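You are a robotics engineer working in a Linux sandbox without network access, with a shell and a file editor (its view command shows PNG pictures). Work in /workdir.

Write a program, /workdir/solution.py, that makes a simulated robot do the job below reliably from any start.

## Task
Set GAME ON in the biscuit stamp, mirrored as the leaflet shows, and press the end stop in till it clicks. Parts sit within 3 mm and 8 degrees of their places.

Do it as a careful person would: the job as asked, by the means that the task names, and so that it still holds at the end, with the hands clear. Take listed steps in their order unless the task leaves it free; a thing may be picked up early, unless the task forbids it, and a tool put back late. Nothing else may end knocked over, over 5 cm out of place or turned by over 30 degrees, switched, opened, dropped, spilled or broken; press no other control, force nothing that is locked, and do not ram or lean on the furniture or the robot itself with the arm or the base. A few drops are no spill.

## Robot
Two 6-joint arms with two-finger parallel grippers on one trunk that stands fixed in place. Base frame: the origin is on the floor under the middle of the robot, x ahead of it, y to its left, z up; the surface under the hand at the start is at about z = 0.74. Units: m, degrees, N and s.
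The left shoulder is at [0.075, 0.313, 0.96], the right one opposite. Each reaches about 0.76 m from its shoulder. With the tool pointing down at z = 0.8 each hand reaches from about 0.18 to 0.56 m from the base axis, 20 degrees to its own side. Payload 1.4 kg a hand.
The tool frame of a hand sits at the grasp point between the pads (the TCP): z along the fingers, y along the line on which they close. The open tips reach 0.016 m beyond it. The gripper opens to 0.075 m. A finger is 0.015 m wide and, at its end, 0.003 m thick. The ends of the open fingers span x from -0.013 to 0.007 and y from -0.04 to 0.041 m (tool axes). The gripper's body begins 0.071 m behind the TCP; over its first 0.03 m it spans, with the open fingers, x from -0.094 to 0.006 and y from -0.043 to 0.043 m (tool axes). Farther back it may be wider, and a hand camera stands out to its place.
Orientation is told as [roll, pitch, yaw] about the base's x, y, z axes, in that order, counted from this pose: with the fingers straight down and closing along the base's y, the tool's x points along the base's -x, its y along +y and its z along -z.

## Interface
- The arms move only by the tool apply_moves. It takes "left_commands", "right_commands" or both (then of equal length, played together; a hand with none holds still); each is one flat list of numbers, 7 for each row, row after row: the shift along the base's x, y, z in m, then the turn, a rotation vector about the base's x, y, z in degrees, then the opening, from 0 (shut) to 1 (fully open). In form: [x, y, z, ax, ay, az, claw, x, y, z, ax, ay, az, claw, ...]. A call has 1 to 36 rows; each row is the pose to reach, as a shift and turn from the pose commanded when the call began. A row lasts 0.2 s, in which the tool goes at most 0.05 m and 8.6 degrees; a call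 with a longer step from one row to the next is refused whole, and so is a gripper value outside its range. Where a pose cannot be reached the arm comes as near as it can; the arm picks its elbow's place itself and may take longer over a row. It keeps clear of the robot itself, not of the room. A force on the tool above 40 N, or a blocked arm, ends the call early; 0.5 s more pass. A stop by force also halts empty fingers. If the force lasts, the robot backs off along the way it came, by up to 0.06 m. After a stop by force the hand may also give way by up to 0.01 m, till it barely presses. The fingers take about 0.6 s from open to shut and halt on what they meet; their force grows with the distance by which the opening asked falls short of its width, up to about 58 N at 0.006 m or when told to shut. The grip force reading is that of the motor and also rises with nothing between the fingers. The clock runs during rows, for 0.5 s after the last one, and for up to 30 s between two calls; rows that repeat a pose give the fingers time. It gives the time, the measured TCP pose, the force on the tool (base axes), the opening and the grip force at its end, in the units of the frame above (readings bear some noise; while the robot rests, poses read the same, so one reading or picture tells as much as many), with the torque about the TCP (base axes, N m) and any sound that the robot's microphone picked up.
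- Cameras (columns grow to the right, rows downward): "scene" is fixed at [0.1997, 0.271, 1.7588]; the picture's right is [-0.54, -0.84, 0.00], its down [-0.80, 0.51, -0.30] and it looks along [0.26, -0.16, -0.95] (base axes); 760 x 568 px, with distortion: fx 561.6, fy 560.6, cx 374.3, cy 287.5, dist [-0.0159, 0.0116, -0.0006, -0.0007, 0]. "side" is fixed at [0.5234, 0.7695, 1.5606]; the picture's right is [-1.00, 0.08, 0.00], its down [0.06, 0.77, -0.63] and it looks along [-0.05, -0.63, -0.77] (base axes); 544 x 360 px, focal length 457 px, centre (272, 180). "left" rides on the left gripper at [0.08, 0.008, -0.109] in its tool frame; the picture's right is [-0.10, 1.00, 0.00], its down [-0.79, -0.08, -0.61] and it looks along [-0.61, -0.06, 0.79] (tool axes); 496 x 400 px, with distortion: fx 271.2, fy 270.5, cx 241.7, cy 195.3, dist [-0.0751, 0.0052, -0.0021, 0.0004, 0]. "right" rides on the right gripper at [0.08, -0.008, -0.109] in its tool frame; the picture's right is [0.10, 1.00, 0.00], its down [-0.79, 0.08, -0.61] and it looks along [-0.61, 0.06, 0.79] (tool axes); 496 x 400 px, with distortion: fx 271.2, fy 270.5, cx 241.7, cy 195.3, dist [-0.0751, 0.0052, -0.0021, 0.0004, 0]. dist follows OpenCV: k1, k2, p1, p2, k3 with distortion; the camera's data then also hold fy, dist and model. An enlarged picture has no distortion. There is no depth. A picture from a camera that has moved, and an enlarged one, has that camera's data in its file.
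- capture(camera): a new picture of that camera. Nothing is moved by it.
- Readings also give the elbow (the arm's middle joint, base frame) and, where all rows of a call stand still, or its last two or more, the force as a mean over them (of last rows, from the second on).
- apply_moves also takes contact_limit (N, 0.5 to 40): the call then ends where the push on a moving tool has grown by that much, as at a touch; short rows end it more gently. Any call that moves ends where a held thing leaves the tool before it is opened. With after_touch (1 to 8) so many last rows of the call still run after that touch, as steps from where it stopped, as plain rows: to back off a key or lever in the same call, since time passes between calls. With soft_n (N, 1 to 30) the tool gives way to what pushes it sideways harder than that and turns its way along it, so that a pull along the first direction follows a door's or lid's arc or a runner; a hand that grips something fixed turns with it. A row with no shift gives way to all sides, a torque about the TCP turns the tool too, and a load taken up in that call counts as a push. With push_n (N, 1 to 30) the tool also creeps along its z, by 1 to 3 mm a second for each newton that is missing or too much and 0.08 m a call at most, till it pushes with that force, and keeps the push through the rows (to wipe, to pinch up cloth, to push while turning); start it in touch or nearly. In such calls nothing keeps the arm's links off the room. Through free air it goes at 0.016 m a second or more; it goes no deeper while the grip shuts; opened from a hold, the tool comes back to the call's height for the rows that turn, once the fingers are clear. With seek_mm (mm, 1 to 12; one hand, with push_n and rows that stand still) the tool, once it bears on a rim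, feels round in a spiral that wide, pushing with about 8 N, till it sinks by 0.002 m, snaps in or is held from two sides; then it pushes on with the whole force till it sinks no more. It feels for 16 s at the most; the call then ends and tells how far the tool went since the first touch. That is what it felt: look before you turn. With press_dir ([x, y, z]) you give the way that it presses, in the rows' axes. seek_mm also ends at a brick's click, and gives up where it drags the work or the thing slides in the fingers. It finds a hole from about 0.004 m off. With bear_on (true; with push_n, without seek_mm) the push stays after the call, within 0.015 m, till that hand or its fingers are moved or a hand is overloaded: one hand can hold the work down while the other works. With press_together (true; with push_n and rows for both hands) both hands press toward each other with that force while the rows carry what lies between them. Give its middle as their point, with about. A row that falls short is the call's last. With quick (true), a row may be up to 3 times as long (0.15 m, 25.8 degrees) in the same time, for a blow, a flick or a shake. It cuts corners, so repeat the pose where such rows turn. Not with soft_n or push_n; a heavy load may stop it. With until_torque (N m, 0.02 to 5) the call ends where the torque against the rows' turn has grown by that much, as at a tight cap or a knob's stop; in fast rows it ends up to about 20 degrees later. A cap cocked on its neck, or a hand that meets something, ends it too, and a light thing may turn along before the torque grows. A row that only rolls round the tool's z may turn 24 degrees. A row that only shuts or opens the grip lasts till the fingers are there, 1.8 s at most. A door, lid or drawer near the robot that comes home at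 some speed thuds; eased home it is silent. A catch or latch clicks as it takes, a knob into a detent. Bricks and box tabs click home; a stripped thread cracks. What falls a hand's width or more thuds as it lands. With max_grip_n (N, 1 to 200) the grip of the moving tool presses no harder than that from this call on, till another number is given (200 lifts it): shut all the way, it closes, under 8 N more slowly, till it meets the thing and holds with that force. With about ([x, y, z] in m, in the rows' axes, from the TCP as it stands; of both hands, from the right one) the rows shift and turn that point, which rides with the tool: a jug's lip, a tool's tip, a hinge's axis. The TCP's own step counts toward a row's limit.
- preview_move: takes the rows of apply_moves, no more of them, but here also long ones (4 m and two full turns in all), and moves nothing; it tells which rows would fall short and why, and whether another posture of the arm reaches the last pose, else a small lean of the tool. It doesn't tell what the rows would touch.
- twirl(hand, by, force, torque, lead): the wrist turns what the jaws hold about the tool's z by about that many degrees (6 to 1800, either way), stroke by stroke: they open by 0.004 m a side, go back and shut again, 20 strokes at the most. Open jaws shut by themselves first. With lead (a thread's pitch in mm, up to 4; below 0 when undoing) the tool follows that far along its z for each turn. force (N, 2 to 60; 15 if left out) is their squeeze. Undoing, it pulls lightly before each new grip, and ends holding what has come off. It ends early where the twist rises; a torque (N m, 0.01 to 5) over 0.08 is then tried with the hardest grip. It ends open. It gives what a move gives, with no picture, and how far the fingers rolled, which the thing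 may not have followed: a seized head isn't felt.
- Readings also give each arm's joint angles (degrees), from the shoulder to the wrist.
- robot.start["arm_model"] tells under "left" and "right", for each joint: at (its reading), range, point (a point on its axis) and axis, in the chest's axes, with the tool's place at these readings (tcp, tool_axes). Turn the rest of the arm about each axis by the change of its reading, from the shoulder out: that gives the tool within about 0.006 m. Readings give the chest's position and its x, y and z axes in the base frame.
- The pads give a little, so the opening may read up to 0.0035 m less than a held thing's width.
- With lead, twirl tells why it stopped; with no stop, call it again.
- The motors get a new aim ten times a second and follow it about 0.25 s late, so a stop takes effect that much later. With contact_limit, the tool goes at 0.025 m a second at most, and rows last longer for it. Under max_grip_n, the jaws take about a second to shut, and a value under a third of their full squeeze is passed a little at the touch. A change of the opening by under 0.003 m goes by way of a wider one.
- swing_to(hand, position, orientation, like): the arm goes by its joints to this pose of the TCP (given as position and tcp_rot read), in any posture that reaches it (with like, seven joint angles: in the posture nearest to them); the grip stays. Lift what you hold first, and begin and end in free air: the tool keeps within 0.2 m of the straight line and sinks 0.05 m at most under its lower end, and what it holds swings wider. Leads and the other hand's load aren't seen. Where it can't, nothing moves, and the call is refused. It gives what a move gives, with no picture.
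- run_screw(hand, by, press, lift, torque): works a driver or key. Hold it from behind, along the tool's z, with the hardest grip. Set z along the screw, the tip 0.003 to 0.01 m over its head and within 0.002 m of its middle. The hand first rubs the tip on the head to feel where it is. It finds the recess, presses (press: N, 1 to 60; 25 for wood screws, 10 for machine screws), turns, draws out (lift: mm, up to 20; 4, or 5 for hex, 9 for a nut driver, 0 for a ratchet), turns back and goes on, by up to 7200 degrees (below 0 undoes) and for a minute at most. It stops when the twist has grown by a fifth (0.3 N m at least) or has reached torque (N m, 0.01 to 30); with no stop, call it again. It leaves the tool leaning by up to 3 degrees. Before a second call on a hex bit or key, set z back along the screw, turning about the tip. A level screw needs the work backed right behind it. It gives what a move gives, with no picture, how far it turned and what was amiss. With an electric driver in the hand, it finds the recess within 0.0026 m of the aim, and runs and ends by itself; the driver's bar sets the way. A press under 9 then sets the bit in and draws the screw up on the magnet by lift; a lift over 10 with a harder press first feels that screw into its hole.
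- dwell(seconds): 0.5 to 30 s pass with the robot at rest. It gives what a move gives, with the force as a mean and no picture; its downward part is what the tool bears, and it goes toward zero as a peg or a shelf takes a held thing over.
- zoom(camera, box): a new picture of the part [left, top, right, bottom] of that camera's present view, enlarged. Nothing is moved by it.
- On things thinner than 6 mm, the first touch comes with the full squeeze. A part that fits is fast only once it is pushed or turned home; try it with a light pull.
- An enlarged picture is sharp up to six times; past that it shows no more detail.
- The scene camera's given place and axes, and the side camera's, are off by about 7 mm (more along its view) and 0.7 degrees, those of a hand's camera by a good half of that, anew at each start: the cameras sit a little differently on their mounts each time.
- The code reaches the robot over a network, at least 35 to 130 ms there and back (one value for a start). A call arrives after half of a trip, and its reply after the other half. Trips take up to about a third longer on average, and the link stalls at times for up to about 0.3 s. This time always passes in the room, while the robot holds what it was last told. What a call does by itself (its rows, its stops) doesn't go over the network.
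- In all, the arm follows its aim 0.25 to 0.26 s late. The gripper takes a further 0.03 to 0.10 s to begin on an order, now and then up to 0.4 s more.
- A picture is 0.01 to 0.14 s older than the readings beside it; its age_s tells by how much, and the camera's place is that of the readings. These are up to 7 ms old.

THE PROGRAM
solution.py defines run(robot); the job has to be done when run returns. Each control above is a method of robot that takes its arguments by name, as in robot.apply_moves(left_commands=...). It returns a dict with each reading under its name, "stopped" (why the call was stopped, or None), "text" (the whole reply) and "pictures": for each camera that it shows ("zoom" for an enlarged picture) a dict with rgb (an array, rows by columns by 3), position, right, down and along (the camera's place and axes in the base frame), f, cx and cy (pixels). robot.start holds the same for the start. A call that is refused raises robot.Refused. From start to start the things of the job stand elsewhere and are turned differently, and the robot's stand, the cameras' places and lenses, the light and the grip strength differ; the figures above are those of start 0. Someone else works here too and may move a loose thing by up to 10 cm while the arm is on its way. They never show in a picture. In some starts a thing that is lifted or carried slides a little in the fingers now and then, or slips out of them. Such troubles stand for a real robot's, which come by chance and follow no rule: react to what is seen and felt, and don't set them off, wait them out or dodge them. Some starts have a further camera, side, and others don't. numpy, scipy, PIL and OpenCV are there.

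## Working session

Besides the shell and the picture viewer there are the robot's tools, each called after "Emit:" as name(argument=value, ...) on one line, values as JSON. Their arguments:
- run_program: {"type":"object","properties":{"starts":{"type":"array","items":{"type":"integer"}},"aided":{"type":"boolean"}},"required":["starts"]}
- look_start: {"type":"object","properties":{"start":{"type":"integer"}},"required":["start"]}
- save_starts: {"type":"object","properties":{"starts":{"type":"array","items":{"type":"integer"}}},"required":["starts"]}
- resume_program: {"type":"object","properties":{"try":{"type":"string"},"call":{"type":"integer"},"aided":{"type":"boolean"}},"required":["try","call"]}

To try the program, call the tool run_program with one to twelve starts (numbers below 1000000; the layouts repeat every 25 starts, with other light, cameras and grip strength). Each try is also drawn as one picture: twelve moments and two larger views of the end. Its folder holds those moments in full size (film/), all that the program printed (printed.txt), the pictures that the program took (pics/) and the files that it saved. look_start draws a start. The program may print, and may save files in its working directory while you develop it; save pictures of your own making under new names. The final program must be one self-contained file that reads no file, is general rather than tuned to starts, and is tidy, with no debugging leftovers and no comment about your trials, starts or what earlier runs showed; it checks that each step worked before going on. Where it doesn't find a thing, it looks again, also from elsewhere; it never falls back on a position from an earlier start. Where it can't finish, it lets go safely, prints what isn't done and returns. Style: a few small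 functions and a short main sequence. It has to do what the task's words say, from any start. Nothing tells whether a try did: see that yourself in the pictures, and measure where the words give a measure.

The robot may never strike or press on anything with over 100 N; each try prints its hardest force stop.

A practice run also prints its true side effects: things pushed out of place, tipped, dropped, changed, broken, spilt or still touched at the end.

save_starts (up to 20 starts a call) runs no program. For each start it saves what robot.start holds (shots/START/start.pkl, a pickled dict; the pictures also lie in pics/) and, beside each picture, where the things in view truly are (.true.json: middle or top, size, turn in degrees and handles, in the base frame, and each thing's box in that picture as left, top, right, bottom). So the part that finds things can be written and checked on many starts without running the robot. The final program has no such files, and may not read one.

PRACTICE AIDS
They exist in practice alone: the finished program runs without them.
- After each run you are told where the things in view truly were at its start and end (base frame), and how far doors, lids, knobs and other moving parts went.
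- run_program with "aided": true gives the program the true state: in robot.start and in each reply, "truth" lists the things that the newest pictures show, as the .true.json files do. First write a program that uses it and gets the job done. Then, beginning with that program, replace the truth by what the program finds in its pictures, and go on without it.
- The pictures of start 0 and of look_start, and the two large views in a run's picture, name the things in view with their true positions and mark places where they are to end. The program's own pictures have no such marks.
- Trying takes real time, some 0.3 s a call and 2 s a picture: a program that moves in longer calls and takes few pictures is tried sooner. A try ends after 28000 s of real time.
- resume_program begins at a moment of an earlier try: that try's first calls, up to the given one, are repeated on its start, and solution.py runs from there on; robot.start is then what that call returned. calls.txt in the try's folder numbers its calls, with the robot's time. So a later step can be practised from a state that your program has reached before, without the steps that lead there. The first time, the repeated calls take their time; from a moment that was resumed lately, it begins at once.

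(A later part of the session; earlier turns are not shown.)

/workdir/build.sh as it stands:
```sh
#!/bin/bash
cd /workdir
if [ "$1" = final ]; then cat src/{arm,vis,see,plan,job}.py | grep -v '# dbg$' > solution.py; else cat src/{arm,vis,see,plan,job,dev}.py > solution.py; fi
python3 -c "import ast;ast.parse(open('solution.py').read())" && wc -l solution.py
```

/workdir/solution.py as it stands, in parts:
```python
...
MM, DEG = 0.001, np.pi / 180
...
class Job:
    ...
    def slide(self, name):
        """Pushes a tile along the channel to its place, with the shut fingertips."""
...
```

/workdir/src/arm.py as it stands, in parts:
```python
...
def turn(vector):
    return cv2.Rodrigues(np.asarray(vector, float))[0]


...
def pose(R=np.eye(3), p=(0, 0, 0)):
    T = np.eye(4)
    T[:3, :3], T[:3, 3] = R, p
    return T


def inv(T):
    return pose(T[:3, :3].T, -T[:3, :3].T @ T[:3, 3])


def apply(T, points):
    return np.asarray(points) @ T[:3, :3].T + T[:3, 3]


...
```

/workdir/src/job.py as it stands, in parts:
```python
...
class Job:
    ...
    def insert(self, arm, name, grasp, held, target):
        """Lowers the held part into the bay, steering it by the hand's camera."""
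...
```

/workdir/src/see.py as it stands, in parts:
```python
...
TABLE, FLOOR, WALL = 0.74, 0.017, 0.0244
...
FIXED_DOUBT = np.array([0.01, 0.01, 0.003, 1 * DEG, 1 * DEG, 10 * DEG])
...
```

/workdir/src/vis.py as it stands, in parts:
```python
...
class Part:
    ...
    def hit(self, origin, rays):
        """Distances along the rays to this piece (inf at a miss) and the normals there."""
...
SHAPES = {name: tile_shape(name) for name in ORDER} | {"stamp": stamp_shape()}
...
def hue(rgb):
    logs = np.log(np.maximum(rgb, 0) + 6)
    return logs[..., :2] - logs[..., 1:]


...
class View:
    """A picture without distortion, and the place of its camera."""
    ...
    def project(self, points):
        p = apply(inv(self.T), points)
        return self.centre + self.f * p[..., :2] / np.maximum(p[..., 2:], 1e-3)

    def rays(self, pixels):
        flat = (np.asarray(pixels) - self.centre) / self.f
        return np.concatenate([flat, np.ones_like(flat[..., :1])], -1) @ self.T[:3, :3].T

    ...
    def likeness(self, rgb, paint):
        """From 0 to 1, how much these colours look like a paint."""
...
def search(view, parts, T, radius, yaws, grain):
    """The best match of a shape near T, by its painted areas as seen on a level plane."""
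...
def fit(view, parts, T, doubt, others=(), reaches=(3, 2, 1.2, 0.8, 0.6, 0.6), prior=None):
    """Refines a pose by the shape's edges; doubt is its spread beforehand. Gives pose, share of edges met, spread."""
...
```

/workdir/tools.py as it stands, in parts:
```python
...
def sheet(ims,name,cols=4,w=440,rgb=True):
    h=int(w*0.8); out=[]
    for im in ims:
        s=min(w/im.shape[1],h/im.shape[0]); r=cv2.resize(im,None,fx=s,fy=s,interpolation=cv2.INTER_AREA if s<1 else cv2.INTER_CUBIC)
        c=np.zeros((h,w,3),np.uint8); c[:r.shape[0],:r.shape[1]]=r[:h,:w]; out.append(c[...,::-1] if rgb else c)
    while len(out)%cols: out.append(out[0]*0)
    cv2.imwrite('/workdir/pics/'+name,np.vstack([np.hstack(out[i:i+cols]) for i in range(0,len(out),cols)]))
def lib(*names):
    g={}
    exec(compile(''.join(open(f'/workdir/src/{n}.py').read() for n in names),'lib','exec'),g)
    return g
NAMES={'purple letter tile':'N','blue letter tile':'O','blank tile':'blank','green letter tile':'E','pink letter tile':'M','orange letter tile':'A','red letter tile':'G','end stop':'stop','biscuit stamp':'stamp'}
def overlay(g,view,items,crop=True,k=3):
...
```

Emit:
run_program(starts=[1,4], aided=true)

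```text
start 1: the program ran to its end; ended at 301 s after 153 calls; force stops 0; side effects: none; picture: runs/008_start1/film.png
truly, at the start (base frame, m): biscuit stamp middle [0.408, 0.091, 0.756], turned -180.0 degrees; purple letter tile middle [0.547, -0.309, 0.75], turned 43.0 degrees; blue letter tile middle [0.451, 0.232, 0.75], turned 162.0 degrees; blank tile middle [0.617, 0.29, 0.753], turned 133.0 degrees; green letter tile middle [0.544, -0.056, 0.75], turned -107.0 degrees; pink letter tile middle [0.352, 0.157, 0.75], turned 152.0 degrees; orange letter tile middle [0.415, -0.18, 0.75], turned -68.0 degrees; red letter tile middle [0.528, 0.226, 0.754], turned 156.0 degrees; end stop middle [0.672, -0.304, 0.749], turned -84.0 degrees; teal letter tile middle [0.555, 0.3, 0.754], turned -90.0 degrees; grey tile tray middle [0.555, 0.3, 0.745], turned -90.0 degrees; brown letter tile middle [0.519, -0.22, 0.754], turned -98.0 degrees; cream tile tray middle [0.555, -0.17, 0.745], turned -90.0 degrees
truly, at the end (base frame, m): biscuit stamp middle [0.408, 0.091, 0.756], turned -180.0 degrees; purple letter tile middle [0.482, 0.092, 0.768], turned 0.0 degrees; blue letter tile middle [0.462, 0.092, 0.768], turned -180.0 degrees; blank tile middle [0.617, 0.29, 0.753], turned 133.0 degrees; green letter tile middle [0.544, -0.056, 0.75], turned -107.0 degrees; pink letter tile middle [0.352, 0.157, 0.75], turned 152.0 degrees; orange letter tile middle [0.415, -0.18, 0.75], turned -68.0 degrees; red letter tile middle [0.528, 0.226, 0.754], turned 156.0 degrees; end stop middle [0.672, -0.304, 0.749], turned -84.0 degrees; brown letter tile middle [0.519, -0.22, 0.754], turned -98.0 degrees; teal letter tile middle [0.555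, 0.3, 0.754], turned -90.0 degrees; grey tile tray middle [0.555, 0.3, 0.745], turned -90.0 degrees; cream tile tray middle [0.555, -0.17, 0.745], turned -90.0 degrees

start 4: the program ran to its end; ended at 71 s after 46 calls; force stops 0; side effects: stamp n is still touched; picture: runs/008_start4/film.png
truly, at the start (base frame, m): biscuit stamp middle [0.46, -0.051, 0.756], turned -93.0 degrees; purple letter tile middle [0.543, -0.128, 0.75], turned -87.0 degrees; blue letter tile middle [0.377, -0.109, 0.75], turned 97.0 degrees; blank tile middle [0.456, 0.24, 0.753], turned -30.0 degrees; green letter tile middle [0.593, -0.107, 0.75], turned -106.0 degrees; pink letter tile middle [0.45, 0.084, 0.75], turned 173.0 degrees; orange letter tile middle [0.369, 0.005, 0.75], turned 9.0 degrees; red letter tile middle [0.371, 0.196, 0.75], turned 52.0 degrees; end stop middle [0.463, -0.248, 0.753], turned -64.0 degrees; brown letter tile middle [0.469, -0.32, 0.754], turned -98.0 degrees; cream tile tray middle [0.505, -0.27, 0.745], turned -90.0 degrees; teal letter tile middle [0.511, 0.212, 0.754], turned -91.0 degrees; grey tile tray middle [0.511, 0.212, 0.745], turned -91.0 degrees
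truly, at the end (base frame, m): biscuit stamp middle [0.46, -0.051, 0.756], turned -93.0 degrees; purple letter tile middle [0.456, -0.122, 0.769], turned -93.0 degrees; blue letter tile middle [0.377, -0.109, 0.75], turned 97.0 degrees; blank tile middle [0.456, 0.24, 0.753], turned -30.0 degrees; green letter tile middle [0.593, -0.107, 0.75], turned -106.0 degrees; pink letter tile middle [0.45, 0.084, 0.75], turned 173.0 degrees; orange letter tile middle [0.369, 0.005, 0.75], turned 9.0 degrees; red letter tile middle [0.371, 0.196, 0.75], turned 52.0 degrees; end stop middle [0.463, -0.248, 0.753], turned -64.0 degrees; cream tile tray middle [0.505, -0.27, 0.745], turned -90.0 degrees; brown letter tile middle [0.469, -0.32, 0.754], turned -98.0 degrees; stamp leaflet middle [0.76, -0.06, 0.873], turned -94.0 degrees; teal letter tile middle [0.511, 0.212, 0.754], turned -91.0 degrees; grey tile tray middle [0.511, 0.212, 0.745], turned -91.0 degrees
the N part has moved in the fingers
```

```bash
cd /workdir
cat > lg.py <<'E'
from tools import *
import sys,glob
g=lib('arm'); MM,DEG=g['MM'],g['DEG']
def fmt(v):
    if isinstance(v,np.ndarray) and v.shape==(4,4):
        R=v[:3,:3]; return '<%.1f %.1f %.1f|%.1f %.1f %.1f>'%(*v[:3,3]*1000,np.arctan2(R[2,1],R[2,2])/DEG,-np.arcsin(R[2,0])/DEG,np.arctan2(R[1,0],R[0,0])/DEG)
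    if isinstance(v,np.ndarray) and v.shape==(3,3): return 'R(tilt %.0f)'%(np.arccos(min(1,-v[2,2]))/DEG)
    if isinstance(v,np.ndarray): return '['+' '.join('%.1f'%x for x in v.ravel())+']'
    if isinstance(v,(float,np.floating)): return '%.2f'%v
    if isinstance(v,list): return '['+' '.join(fmt(x) for x in v)+']' if len(v)<5 and not any(isinstance(x,tuple) for x in v) else '[%d]'%len(v)
    return str(v)
if __name__=='__main__':
    L=pickle.load(open(glob.glob(f'runs/{sys.argv[1]}')[0]+'/log.pkl','rb'))
    lo,hi=(int(sys.argv[2]),int(sys.argv[3])) if len(sys.argv)>3 else (0,1e9)
    only=[a for a in sys.argv[2:] if not a.isdigit()]
    n=0;last=-1
    for e in L:
        if e[0]!='note':
            n=e[1]
            if lo<=n<=hi and e[0] in('apply_moves','swing_to','dwell') and ('moves' in only or e[3].get('stopped') or 'microphone' in e[3]['text'] or 'sound' in e[3]):
                r=e[3]; h='left' if 'left_commands' in e[2] or e[2].get('hand')=='left' else 'right'; c=e[2].get(h+'_commands',[0]*7)
                print(f"   {n} {h[0]} t={r['t']:.0f} rows={len(c)//7} cmd={fmt(np.array(c[-7:-4])*1000)} p={fmt(np.array(r[h+'_position'])*1000)} F={fmt(np.array(r[h+'_contact_force']))} gap={r[h+'_finger_gap']*1000:.1f}",r.get('stopped') or '',r.get('sound',''))
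        elif lo<=n<=hi and (not [o for o in only if o!='moves'] or e[1][0] in only): print(n,*[fmt(v) for v in e[1]])
E
python3 lg.py 008_start4 moves; python3 lg.py 008_start1 0 85
```

```text
   1 l t=1 rows=1 cmd=[0.0 0.0 0.0] p=[310.5 199.1 873.9] F=[1.4 -0.3 0.2] gap=75.1  
   2 l t=2 rows=2 cmd=[0.0 0.0 0.0] p=[321.4 198.3 871.2] F=[1.3 -0.8 1.4] gap=75.1  
3 calibrate left 0.89 [-4.1 0.9 3.3]
   4 l t=8 rows=26 cmd=[-112.9 121.2 54.6] p=[212.0 324.3 927.0] F=[2.4 -0.1 2.0] gap=75.1  
   5 r t=10 rows=1 cmd=[0.0 0.0 0.0] p=[310.9 -204.0 876.9] F=[0.3 0.0 0.6] gap=74.9  
   6 r t=10 rows=2 cmd=[0.0 0.0 0.0] p=[321.1 -198.4 874.8] F=[-0.5 1.1 0.7] gap=74.9  
7 calibrate right 0.77 [-0.5 -3.3 -5.5]
   8 r t=17 rows=28 cmd=[-113.5 -122.5 54.2] p=[213.3 -324.4 928.0] F=[1.4 -0.9 1.2] gap=74.9  
10 stamp scene [0.84 0.88]
11 tile scene N 0.85 0.95 <550.2 -131.3 739.4|0.0 -0.6 92.5>
11 survey N <468.4 -56.1 735.0|0.1 2.3 -92.8> <550.2 -131.3 739.4|0.0 -0.6 92.5> [19]
11 plan N 1.50 right <0.0 2.8 27.1|180.0 20.0 90.0> <464.8 -127.0 750.2|-0.1 -2.3 87.2> True
   12 r t=30 rows=36 cmd=[290.8 166.8 -92.9] p=[497.8 -158.8 834.8] F=[-5.5 -2.4 0.6] gap=33.6  
   13 r t=32 rows=8 cmd=[47.1 27.6 -16.2] p=[545.7 -131.8 821.0] F=[-7.6 -2.3 -0.7] gap=33.6  
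14 see_tile N 0.90 <542.1 -128.1 739.2|0.0 0.2 93.9> <31.0 3.0 75.8|-160.1 -0.2 88.3>
   15 r t=34 rows=5 cmd=[-11.9 -1.4 -46.3] p=[535.1 -129.0 781.0] F=[1.1 0.1 0.9] gap=33.6  
16 see_tile N 0.93 <543.5 -128.3 738.2|0.8 0.6 93.9> <6.0 0.4 43.2|-160.2 -0.3 90.0>
   17 r t=36 rows=2 cmd=[14.0 3.9 6.2] p=[540.3 -128.1 780.8] F=[-6.2 -2.7 1.5] gap=33.6  
   18 r t=38 rows=6 cmd=[1.8 -4.8 -15.7] p=[542.9 -130.2 765.9] F=[-5.6 -2.5 1.0] gap=33.6  
   19 r t=39 rows=2 cmd=[-8.2 3.4 -1.1] p=[542.7 -128.5 766.3] F=[-6.2 -2.6 1.1] gap=33.6  
19 closing <8.5 0.3 26.8|-160.1 -0.2 89.8> <6.6 0.0 26.4|-160.0 0.0 90.0>
   20 r t=41 rows=2 cmd=[0.0 0.0 0.0] p=[542.2 -128.8 766.0] F=[-4.6 -1.6 0.0] gap=19.1  
   21 r t=43 rows=6 cmd=[3.6 4.3 73.7] p=[537.6 -128.6 813.8] F=[-1.5 0.0 -2.4] gap=19.1  
   22 r t=46 rows=15 cmd=[-87.9 -2.1 -9.1] p=[453.8 -126.0 816.4] F=[4.7 0.7 -0.7] gap=19.1  
23 see_held N 0.60 <6.5 -0.2 27.3|-159.7 0.0 89.9>
23 see_stamp 0.88 <458.3 -52.5 738.5|-0.9 -0.7 -92.0>
23 miss [3.0 0.1 31.2 -0.1 2.9 -0.4]
   24 r t=50 rows=4 cmd=[5.9 7.5 -23.0] p=[454.2 -120.2 803.7] F=[-4.2 -2.6 1.0] gap=19.1  
25 see_held N 0.67 <6.4 -0.2 27.3|-160.0 0.0 89.7>
25 see_stamp 0.90 <458.2 -52.5 738.1|-1.0 -0.7 -91.9>
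25 miss [-1.6 0.8 18.9 0.8 0.1 -0.2]
   26 r t=52 rows=2 cmd=[-0.9 -2.4 -8.9] p=[455.3 -120.6 795.5] F=[-3.7 -1.9 0.6] gap=19.1  
   27 r t=53 rows=2 cmd=[-9.6 -4.8 -1.3] p=[454.3 -121.3 795.5] F=[-1.2 -0.7 0.0] gap=19.1  
   28 r t=54 rows=2 cmd=[-0.8 -0.4 -0.1] p=[452.3 -122.8 795.1] F=[-4.1 -1.9 1.2] gap=19.1  
   29 r t=55 rows=2 cmd=[6.3 4.2 0.7] p=[451.9 -122.5 793.1] F=[-4.3 -4.0 0.7] gap=19.1  
   30 r t=56 rows=2 cmd=[5.1 2.5 3.8] p=[455.2 -121.2 795.0] F=[-4.1 -2.4 -0.4] gap=19.1  
   31 r t=57 rows=2 cmd=[-6.9 -3.1 -1.0] p=[455.2 -120.8 795.5] F=[-3.7 -2.2 -0.8] gap=19.1  
   32 r t=58 rows=2 cmd=[-1.7 -1.7 -0.1] p=[455.2 -121.1 797.2] F=[-3.7 -2.0 -0.3] gap=19.1  
   33 r t=59 rows=2 cmd=[-1.6 -0.7 -2.2] p=[455.0 -121.2 797.1] F=[-2.0 -0.9 0.5] gap=19.1  
34 see_held N 0.67 <6.4 -0.2 27.3|-159.9 -0.0 89.7>
34 see_stamp 0.89 <458.2 -53.2 737.9|-0.9 -0.8 -91.8>
34 miss [-0.8 1.0 12.5 -0.6 -0.9 -0.5]
   35 r t=61 rows=2 cmd=[-1.4 -1.1 -2.3] p=[454.5 -121.5 796.5] F=[-2.7 -1.8 1.0] gap=19.1  
   36 r t=62 rows=2 cmd=[-0.8 -0.7 -2.0] p=[453.6 -122.6 793.8] F=[-2.3 -1.3 1.1] gap=19.1  
   37 r t=63 rows=2 cmd=[0.0 1.2 -0.1] p=[453.5 -122.1 793.8] F=[-1.7 -1.2 0.5] gap=19.1  
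   38 r t=64 rows=2 cmd=[0.2 -0.2 0.0] p=[453.4 -121.9 793.7] F=[-1.3 -1.1 0.8] gap=19.1  
   39 r t=65 rows=2 cmd=[0.3 -0.4 0.0] p=[453.8 -122.3 793.6] F=[-2.5 -0.9 0.4] gap=19.1  
40 see_held N 0.68 <6.5 -0.3 27.1|-159.9 -0.1 89.6>
40 see_stamp 0.93 <458.3 -52.9 738.1|-0.9 -0.7 -91.9>
40 miss [0.9 -0.4 8.9 -1.0 -1.6 -0.1]
   41 r t=67 rows=2 cmd=[5.1 2.6 -2.4] p=[453.4 -123.0 790.0] F=[-3.3 -1.4 0.9] gap=19.1  
   42 r t=68 rows=2 cmd=[0.5 0.7 0.0] p=[454.8 -121.4 790.3] F=[-1.2 -1.4 1.0] gap=19.1  
   43 r t=69 rows=2 cmd=[-1.1 -1.8 -2.6] p=[454.6 -121.7 789.0] F=[-0.5 0.2 1.4] gap=19.1  
   44 r t=70 rows=2 cmd=[-0.6 -0.4 -1.5] p=[454.3 -121.8 788.4] F=[-1.8 -0.9 1.8] gap=19.1  
   45 r t=71 rows=2 cmd=[-0.7 -0.3 -3.7] p=[454.1 -122.3 784.2] F=[-1.6 -1.5 2.4] gap=19.1  
46 see_held N 0.36 <4.4 -0.3 25.0|-158.5 -0.0 89.8>
3 calibrate left 0.75 [-1.1 -1.7 -5.1]
7 calibrate right 0.84 [-1.0 4.6 -2.9]
10 stamp scene [0.22 0.50]
12 stamp side [0.83 0.98]
13 tile side N 0.80 0.95 <543.5 -311.4 740.1|0.0 -0.0 42.7>
13 survey N <404.5 88.2 739.7|-0.0 -0.3 -179.7> <543.5 -311.4 740.1|0.0 -0.0 42.7> [17]
13 plan N 0.63 right <-0.9 -0.0 26.8|180.0 10.0 180.0> <334.3 87.8 758.0|0.0 0.3 0.3> True
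16 see_tile N 0.85 <545.8 -305.4 737.0|1.3 0.1 40.7> <6.4 2.1 86.6|-179.2 -9.9 -178.3>
18 see_tile N 0.91 <546.8 -305.9 737.2|1.0 -0.3 40.5> <7.5 -0.5 45.6|179.9 -9.8 -179.5>
25 closing <4.1 1.7 27.3|179.8 -10.0 180.0> <3.7 0.0 26.6|180.0 -10.0 180.0>
30 see_held N 0.79 <6.1 0.1 28.5|179.9 -6.9 179.8>
30 see_stamp 0.89 <404.5 91.0 741.0|-1.4 -1.4 178.4>
30 miss [1.4 -0.9 32.2 1.5 4.0 2.2]
32 see_held N 0.87 <6.1 0.1 28.6|179.8 -7.0 179.8>
32 see_stamp 0.92 <406.6 89.7 741.6|-1.4 -1.0 178.1>
32 miss [1.1 0.5 17.5 0.3 -0.4 0.4]
35 see_held N 0.87 <6.5 -0.2 27.8|179.6 -6.7 179.9>
35 see_stamp 0.89 <407.2 88.3 741.8|-1.1 -0.6 178.0>
35 miss [0.5 -1.1 11.5 0.4 -0.6 0.1]
42 see_held N 0.82 <6.5 0.1 27.5|-179.6 -6.0 179.6>
42 see_stamp 0.92 <407.3 88.0 742.6|-0.6 -0.4 177.9>
42 miss [-0.0 0.3 1.2 0.1 -0.0 -0.6]
48 stamp scene [0.13 0.36]
49 stamp scene [0.14 0.35]
51 stamp side [0.83 0.96]
52 tile side N 0.74 0.82 <335.0 88.5 756.7|-0.0 -0.2 -0.3>
52 survey N <404.5 88.1 739.7|0.0 -0.2 -179.6> <335.0 88.5 756.7|-0.0 -0.2 -0.3> [17]
52 channel N [143.5 -0.8 -0.3 0.8 0.0 179.3]
52 slide N 0.88 left R(tilt 5) 0.07
55 see_stamp 0.89 <405.4 82.5 741.4|2.4 0.4 -178.8>
57 see_stamp 0.88 <404.5 84.2 741.1|2.2 0.6 -178.5>
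62 pushed [-2.2 1.5 -0.2 0.1 0.2 -0.2] [-2.9 3.0 0.3]
63 see_stamp 0.86 <406.1 86.7 740.9|2.2 0.5 -178.4>
63 pushed2 [-3.8 -0.9 -0.1 0.1 0.2 -0.2]
64 pushed [-0.5 -1.1 -0.5 0.0 0.1 -0.4] [-3.4 1.5 0.4]
65 see_stamp 0.92 <405.8 86.1 740.8|2.2 0.5 -178.4>
65 pushed2 [-0.2 -0.5 -0.4 0.0 0.1 -0.4]
66 pushed [0.8 -0.3 0.7 -0.1 -0.1 0.0] [-3.7 1.4 0.7]
67 see_stamp 0.86 <406.7 85.9 740.6|2.2 0.4 -178.5>
67 pushed2 [-0.1 -0.0 0.8 -0.1 -0.1 0.0]
68 pushed [0.2 0.8 -0.6 -0.0 -0.1 0.0] [-4.2 1.7 1.2]
69 see_stamp 0.85 <406.9 85.8 740.1|2.3 0.5 -178.5>
69 pushed2 [0.0 0.8 -0.1 -0.0 -0.1 0.0]
70 pushed [0.4 1.5 1.1 -0.1 -0.2 0.0] [-4.2 3.0 0.4]
71 see_stamp 0.85 <407.2 85.4 740.0|2.3 0.7 -178.4>
71 pushed2 [0.2 1.8 1.1 -0.1 -0.2 0.0]
77 stamp scene [0.09 0.36]
78 stamp scene [0.14 0.00]
80 stamp side [0.82 0.96]
81 tile side N 0.61 0.96 <479.0 88.4 756.7|-0.0 -0.1 -179.6>
81 survey N <404.8 88.2 739.7|-0.0 -0.1 -179.5> <479.0 88.4 756.7|-0.0 -0.1 -179.6> [16]
81 channel N [-0.1 0.4 0.2 -0.0 -0.0 -0.1]
83 stamp scene [0.29]
84 stamp scene [0.14]
```

```bash
cd /workdir && cat >> tools.py <<'E'
import json,glob,os
def picture(run,n,cam=None):
    f=sorted(glob.glob(f'/workdir/runs/{run}/pics/{n:03d}_{cam or "*"}.png'))[0]
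    p=json.load(open(f[:-4]+'.json')); p['rgb']=cv2.imread(f)[...,::-1].copy(); return p
def log(run): return pickle.load(open(glob.glob(f'/workdir/runs/{run}')[0]+'/log.pkl','rb'))
def full():
    g=lib('arm','vis','see','plan','job'); g['note']=lambda *a:None; return g
E
cat > /tmp/a.py <<'E'
import sys; sys.path.insert(0,'/workdir')
from tools import *
g=full(); globals().update(g)
ims=[]
for run,n in (('008_start1',10),('008_start1',77),('008_start4',10)):
    w=View(picture(run,9)); v=View(picture(run,n),None,w); print(v.cast,v.light,w.cast,w.light,v.f)
    ims+=[v.rgb.astype(np.uint8),(np.dstack([v.likeness(v.rgb,k) for k in ('wood','white','table')])*255).astype(np.uint8)]
sheet(ims,'a.png',2,600)
E
python3 /tmp/a.py
```

```text
Traceback (most recent call last):
  File "/tmp/a.py", line 6, in <module>
    w=View(picture(run,9)); v=View(picture(run,n),None,w); print(v.cast,v.light,w.cast,w.light,v.f)
           ~~~~~~~^^^^^^^
  File "/workdir/tools.py", line 28, in picture
    f=sorted(glob.glob(f'/workdir/runs/{run}/pics/{n:03d}_{cam or "*"}.png'))[0]
      ~~~~~~~~~~~~~~~~~~~~~~~~~~~~~~~~~~~~~~~~~~~~~~~~~~~~~~~~~~~~~~~~~~~~~~~^^^
IndexError: list index out of range
```

View /workdir/pics/a.png

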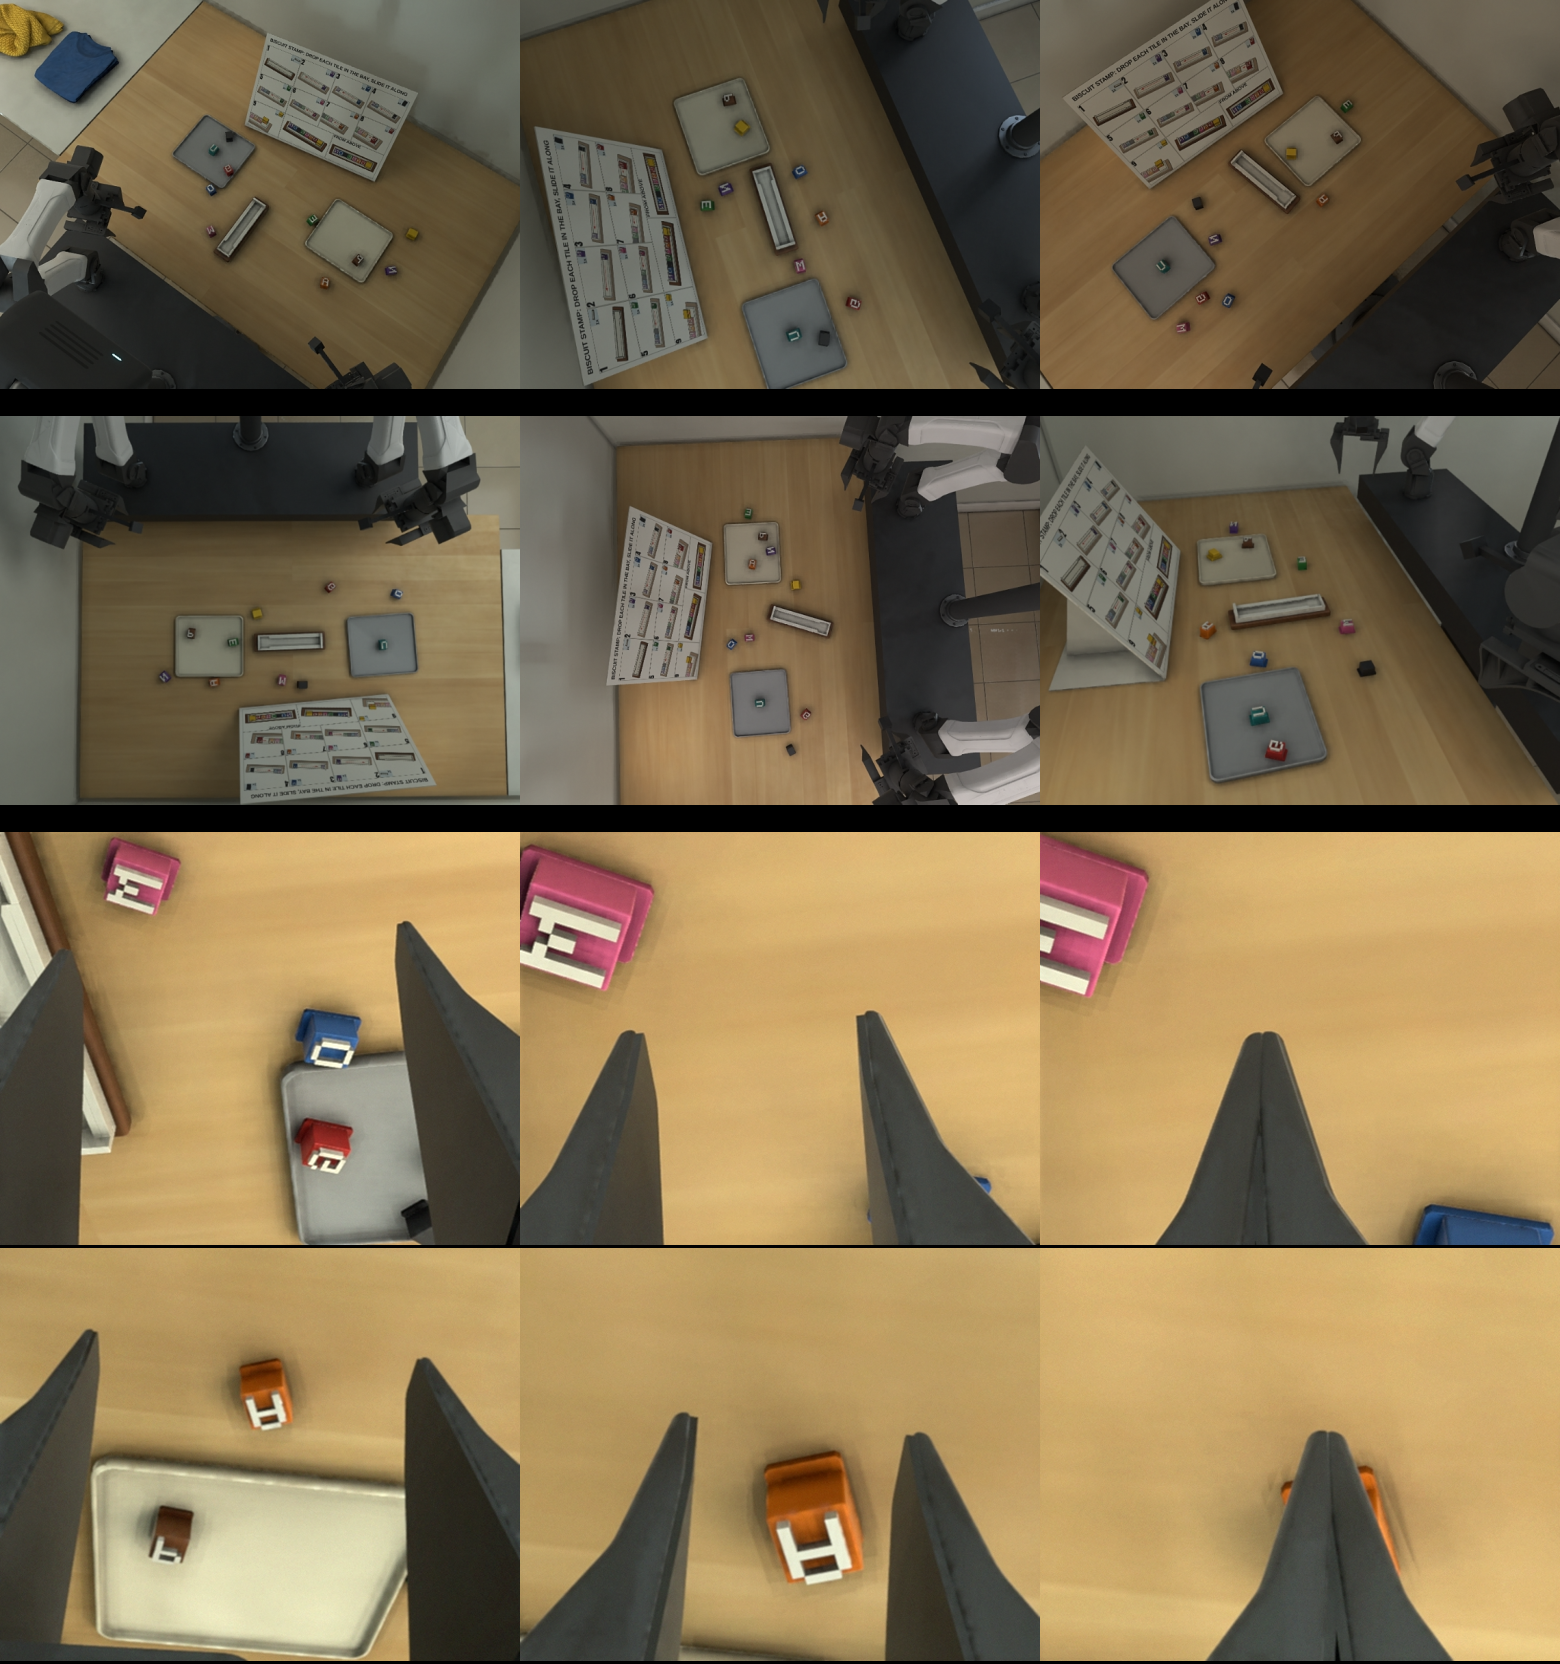

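```bash
cd /workdir && ls runs/008_start1/pics | grep png | head -24 | tr '\n' ' '; python3 - <<'E'
import sys; sys.path.insert(0,'/workdir')
from tools import *
print([(e[1],e[0]) for e in log('008_start1') if e[0] in('zoom','capture')][:20])
print(len([e for e in log('008_start1') if e[0] in('zoom','capture')]), len(glob.glob('runs/008_start1/pics/*.png')))
E
```

```text
000_left.png 000_right.png 000_scene.png 000_side.png 003_zoom.png 008_zoom.png 011_scene.png 012_zoom.png 013_side.png 014_zoom.png 015_zoom.png 020_zoom.png 022_zoom.png 038_zoom.png 041_zoom.png 044_zoom.png 052_zoom.png 059_scene.png 060_zoom.png 061_zoom.png 062_side.png 063_zoom.png 065_zoom.png 069_zoom.png [(3, 'zoom'), (7, 'zoom'), (9, 'capture'), (10, 'zoom'), (11, 'capture'), (12, 'zoom'), (13, 'zoom'), (16, 'zoom'), (18, 'zoom'), (30, 'zoom'), (32, 'zoom'), (35, 'zoom'), (42, 'zoom'), (47, 'capture'), (48, 'zoom'), (49, 'zoom'), (50, 'capture'), (51, 'zoom'), (52, 'zoom'), (55, 'zoom')]
62 66
```

```bash
cd /workdir && cat >> tools.py <<'E'
_logs={}
def picture(run,n,cam=None):
    d=glob.glob(f'/workdir/runs/{run}')[0]
    if n==0: f=f'{d}/pics/000_{cam}.png'
    else:
        if d not in _logs: _logs[d]=[e[1] for e in log(run) if e[0] in('zoom','capture')]
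        fs=sorted((x for x in glob.glob(d+'/pics/*.png') if '/000_' not in x),key=lambda x:int(os.path.basename(x).split('_')[0]))
        f=fs[_logs[d].index(n)]
    p=json.load(open(f[:-4]+'.json')); p['rgb']=cv2.imread(f)[...,::-1].copy(); return p
E
python3 /tmp/a.py
```

```text
[-0.02 -0.01] 88.159 [-0.02  0.  ] 78.93213 3618.3
[-0.02 -0.01] 88.500175 [-0.02  0.  ] 78.93213 3618.3
[-0.04 -0.05] 80.74512 [-0.03 -0.03] 70.59023 2316.0
```

View /workdir/pics/a.png

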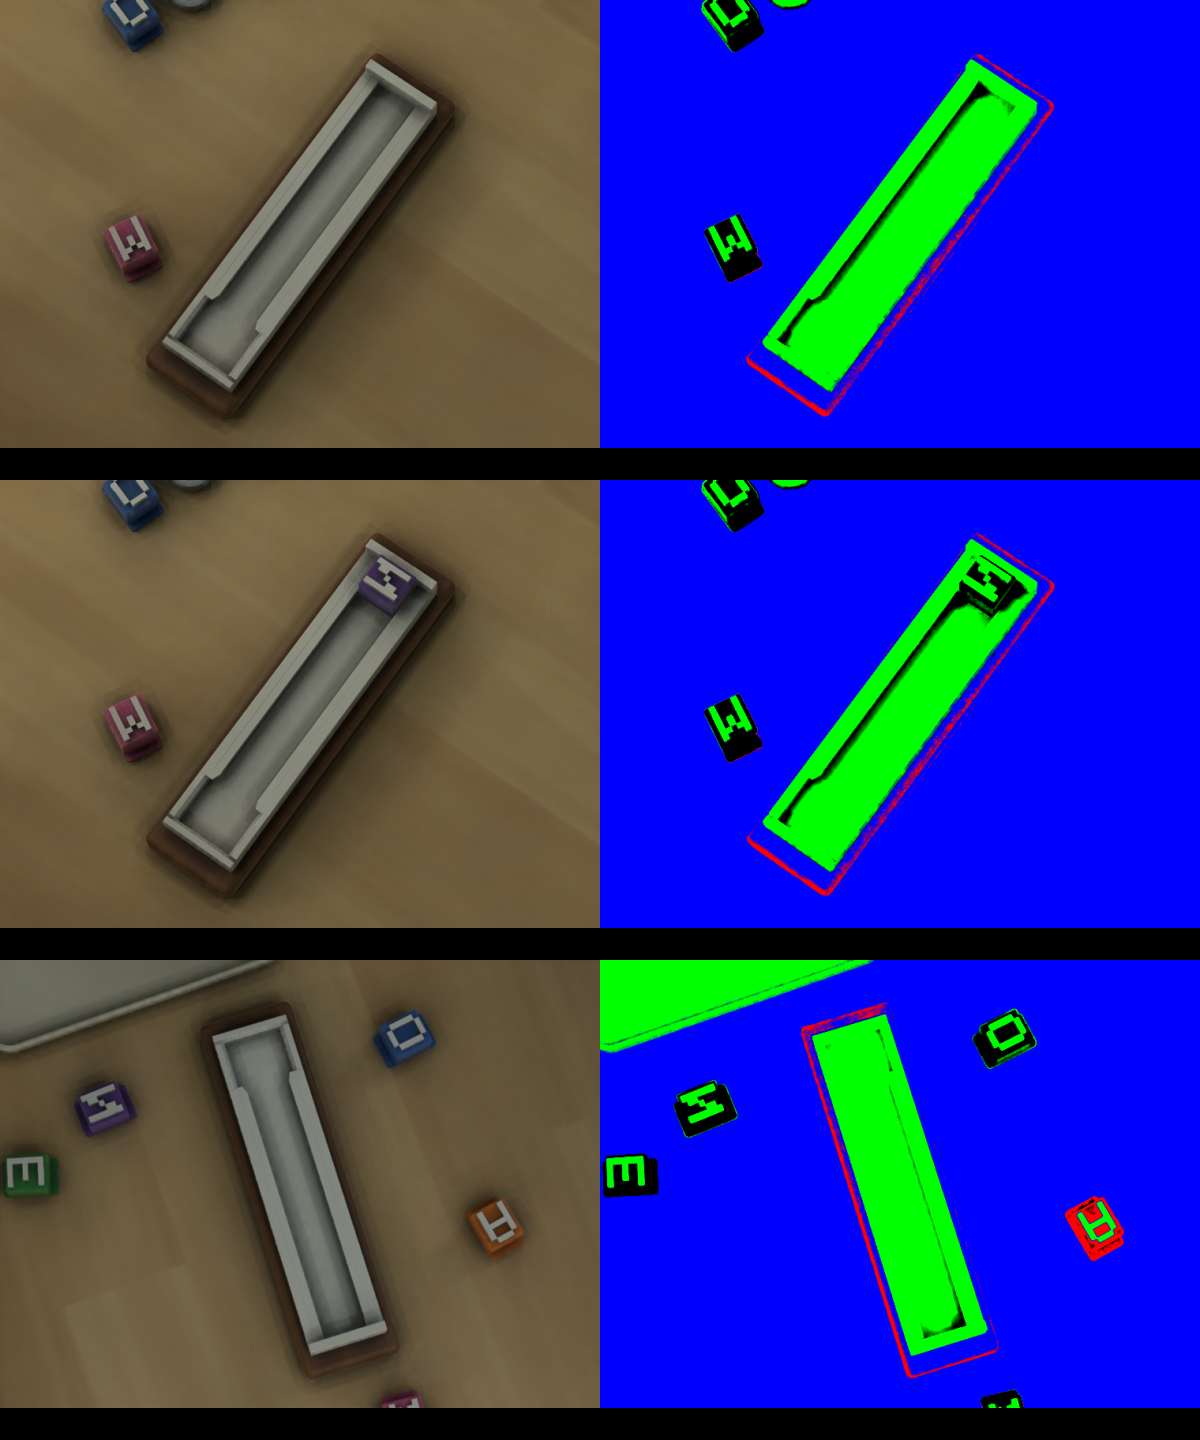

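```bash
cd /workdir && cat > /tmp/a.py <<'E'
import sys; sys.path.insert(0,'/workdir')
from tools import *
g=full(); globals().update(g)
for run,n in (('008_start1',10),('008_start1',12),('008_start4',10)):
    w=View(picture(run,9)); v=View(picture(run,n),None,w)
    T0=[e[1][2] for e in log(run) if e[0]=='note' and e[1][0]=='survey'][0]
    for end in (0,np.pi):
        sc,T=search(v,SHAPES['stamp'],T0,0.02,end+np.arange(-6,7,1.5)*DEG,1.2*MM); T1=T
        for r in ((8,6,4,3),(2,1.2,.8,.6)):
            T,sh,C=fit(v,SHAPES['stamp'],T,np.array([.02,.02,.02,.7*DEG,.7*DEG,10*DEG]),(),r,pose(turn(np.arctan2(T1[1,0],T1[0,0])*Z),T1[:3,3]*(1,1,0)+TABLE*Z))
        print(run,n,round(sc,2),round(sh,2),T[:3,3]/MM,T[:3,2]/DEG,np.sqrt(np.diag(C))/([MM]*3+[DEG]*3))
def paints(v,parts,T):
    uv=v.project(apply(T,np.vstack([p.corners for p in parts]))); lo=np.maximum(uv.min(0),0).astype(int); hi=np.minimum(uv.max(0),np.array(v.rgb.shape[1::-1])-1).astype(int)
    px=np.stack(np.meshgrid(np.arange(lo[0],hi[0]),np.arange(lo[1],hi[1])),-1); rays=v.rays(px.reshape(-1,2))
    hits=[p.hit(apply(inv(T),v.T[:3,3]),rays@T[:3,:3]) for p in parts]; r=np.array([h[0] for h in hits]); f=r.argmin(0)
    up=np.array([h[1][:,2] for h in hits])[f,np.arange(len(f))]>.9
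    pa=np.where(np.isfinite(r.min(0)),np.array([p.paint for p in parts])[f],'none').reshape(px.shape[:2]); up=up.reshape(pa.shape)
    out={}
    for k in set(p.paint for p in parts):
        for u in (1,0):
            m=cv2.erode(((pa==k)&(up==u)).astype(np.uint8),np.ones((5,5)))>0
            if m.sum()>10: out[k,u]=np.median(v.rgb[lo[1]:hi[1],lo[0]:hi[0]][m],0)
    return out
rows={}
for s in (3,11,2):
    for t,c,p in pickle.load(open(f'/workdir/runs/003_start{s}/zooms.pkl','rb')):
        n=NAMES.get(t['name'])
        if not n: continue
        v=View(p); T0=pose(turn(t['yaw']*DEG*Z),[*t['centre'][:2],t['foot_top_z'][0]])
        sc,T=search(v,SHAPES[n],T0,0.035,np.arange(-4,5,2)*DEG,(1.5 if n=='stamp' else .6)*MM)
        T,sh,C=fit(v,SHAPES[n],T,FIXED_DOUBT*(1,1,5,1,1,1))
        if sh<.55: continue
        for k,rgb in paints(v,SHAPES[n],T).items(): rows.setdefault(k,[]).append([*(hue(rgb)-v.cast),rgb.mean()/v.light,v.light])
for k in sorted(rows):
    if k[0]!='letter': print(k,' '.join('(%.2f %.2f|%.2f)'%tuple(r[:3]) for r in rows[k]))
E
python3 /tmp/a.py
```

```text
008_start1 10 0.52 0.14 [406.14  92.41 740.  ] [ 0.  -0.  57.3] [12.91 16.42 20.    0.7   0.7   9.54]
008_start1 10 0.52 0.22 [409.33  91.82 740.  ] [-0.   0.  57.3] [13.02 16.51 20.    0.7   0.7   9.46]
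008_start1 12 0.75 0.99 [404.75  86.93 737.58] [ 0.17  0.1  57.3 ] [0.57 3.86 6.24 0.52 0.51 0.31]
008_start1 12 0.75 0.83 [405.39  87.09 737.84] [ 0.07  0.04 57.3 ] [0.35 2.05 3.3  0.51 0.57 0.35]
008_start4 10 0.58 0.99 [466.94 -58.34 725.74] [-0.01  0.01 57.3 ] [0.42 0.59 2.32 0.64 0.63 0.19]
008_start4 10 0.57 0.84 [468.27 -52.37 741.74] [-0.01  0.   57.3 ] [1.5  1.99 8.04 0.7  0.69 0.46]
('A', 0) (0.47 0.54|0.98) (0.63 1.30|0.66) (0.58 0.94|0.71)
('A', 1) (0.62 0.86|0.54) (0.66 1.27|0.61) (0.62 1.06|0.55)
('E', 0) (-0.53 0.67|0.49)
('E', 1) (-0.60 0.58|0.46) (-0.69 0.72|0.35)
('G', 0) (0.71 0.10|0.31) (1.13 0.12|0.43) (0.82 0.35|0.55)
('G', 1) (0.75 0.10|0.46) (1.25 0.11|0.36) (0.89 0.12|0.36)
('M', 0) (0.60 -0.07|0.87) (0.79 -0.28|0.83) (0.70 -0.29|0.60)
('M', 1) (0.77 -0.32|0.72) (0.80 -0.36|0.69) (0.81 -0.36|0.64)
('N', 0) (0.28 -0.28|0.76) (0.35 -0.40|0.58)
('N', 1) (0.25 -0.48|0.53) (0.34 -0.56|0.46)
('O', 0) (-0.27 -0.25|0.51) (-0.42 -0.37|0.56) (-0.36 -0.36|0.60)
('O', 1) (-0.31 -0.32|0.61) (-0.59 -0.47|0.50) (-0.49 -0.44|0.47)
('blank', 0) (0.11 0.19|0.26) (0.09 0.17|0.39)
('blank', 1) (-0.03 -0.01|0.31) (0.01 0.04|0.40)
('stop', 0) (0.22 1.19|0.88) (0.21 1.28|0.90) (0.23 1.17|0.87)
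('stop', 1) (0.19 1.31|1.03) (0.19 1.22|1.12) (0.20 1.36|1.10)
('white', 0) (0.01 0.12|1.26) (0.05 0.14|1.03) (0.04 0.12|1.26) (0.05 0.13|1.11)
('white', 1) (0.01 0.12|1.41) (0.00 0.09|1.29) (0.00 0.09|1.32) (0.01 0.11|1.36)
('wood', 0) (0.37 0.48|0.46) (0.34 0.46|0.38) (0.42 0.54|0.43) (0.38 0.46|0.55)
('wood', 1) (0.31 0.34|0.41) (0.33 0.35|0.47) (0.35 0.37|0.38) (0.34 0.37|0.41)
```

```bash
cd /workdir && cat > /tmp/b.py <<'E'
import sys; sys.path.insert(0,'/workdir')
from tools import *
g=full(); globals().update(g)
run,n='008_start1',10
w=View(picture(run,9)); v=View(picture(run,n),None,w)
print({k:x for k,x in picture(run,n).items() if k!='rgb'}); print({k:x for k,x in picture(run,9).items() if k!='rgb'})
T0=[e[1][2] for e in log(run) if e[0]=='note' and e[1][0]=='survey'][0]
sc,T=search(v,SHAPES['stamp'],T0,0.03,np.arange(-6,7,1.5)*DEG,1.2*MM)
ims=[overlay(g,v,[(SHAPES['stamp'],T,())],k=2)]
for r in (8,6,4):
    T,sh,C=fit(v,SHAPES['stamp'],T,np.array([.02,.02,.02,.7*DEG,.7*DEG,10*DEG]),(),(r,)); print(sh,T[:3,3])
ims+=[overlay(g,v,[(SHAPES['stamp'],T,())],k=2)]
sheet(ims,'a.png',2,650)
E
python3 /tmp/b.py
```

```text
{'position': [0.0971, -0.1898, 2.1214], 'right': [0.5982, -0.8014, 0.0], 'down': [-0.7508, -0.5604, -0.3497], 'along': [0.2802, 0.2091, -0.9369], 'f': 3618.3, 'cx': 484.6, 'cy': 69.6, 'age_s': 0.098}
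{'position': [0.0971, -0.1898, 2.1214], 'right': [0.5982, -0.8014, 0.0], 'down': [-0.7508, -0.5604, -0.3497], 'along': [0.2802, 0.2091, -0.9369], 'f': 753.0, 'cx': 374.3, 'cy': 287.5, 'fy': 751.7, 'dist': [-0.0159, 0.0116, -0.0006, -0.0007, 0], 'model': 'radial', 'age_s': 0.109}
0.07142857142857142 [0.41 0.1  0.74]
0.0 [0.41 0.11 0.74]
0.14285714285714285 [0.4  0.11 0.74]
```

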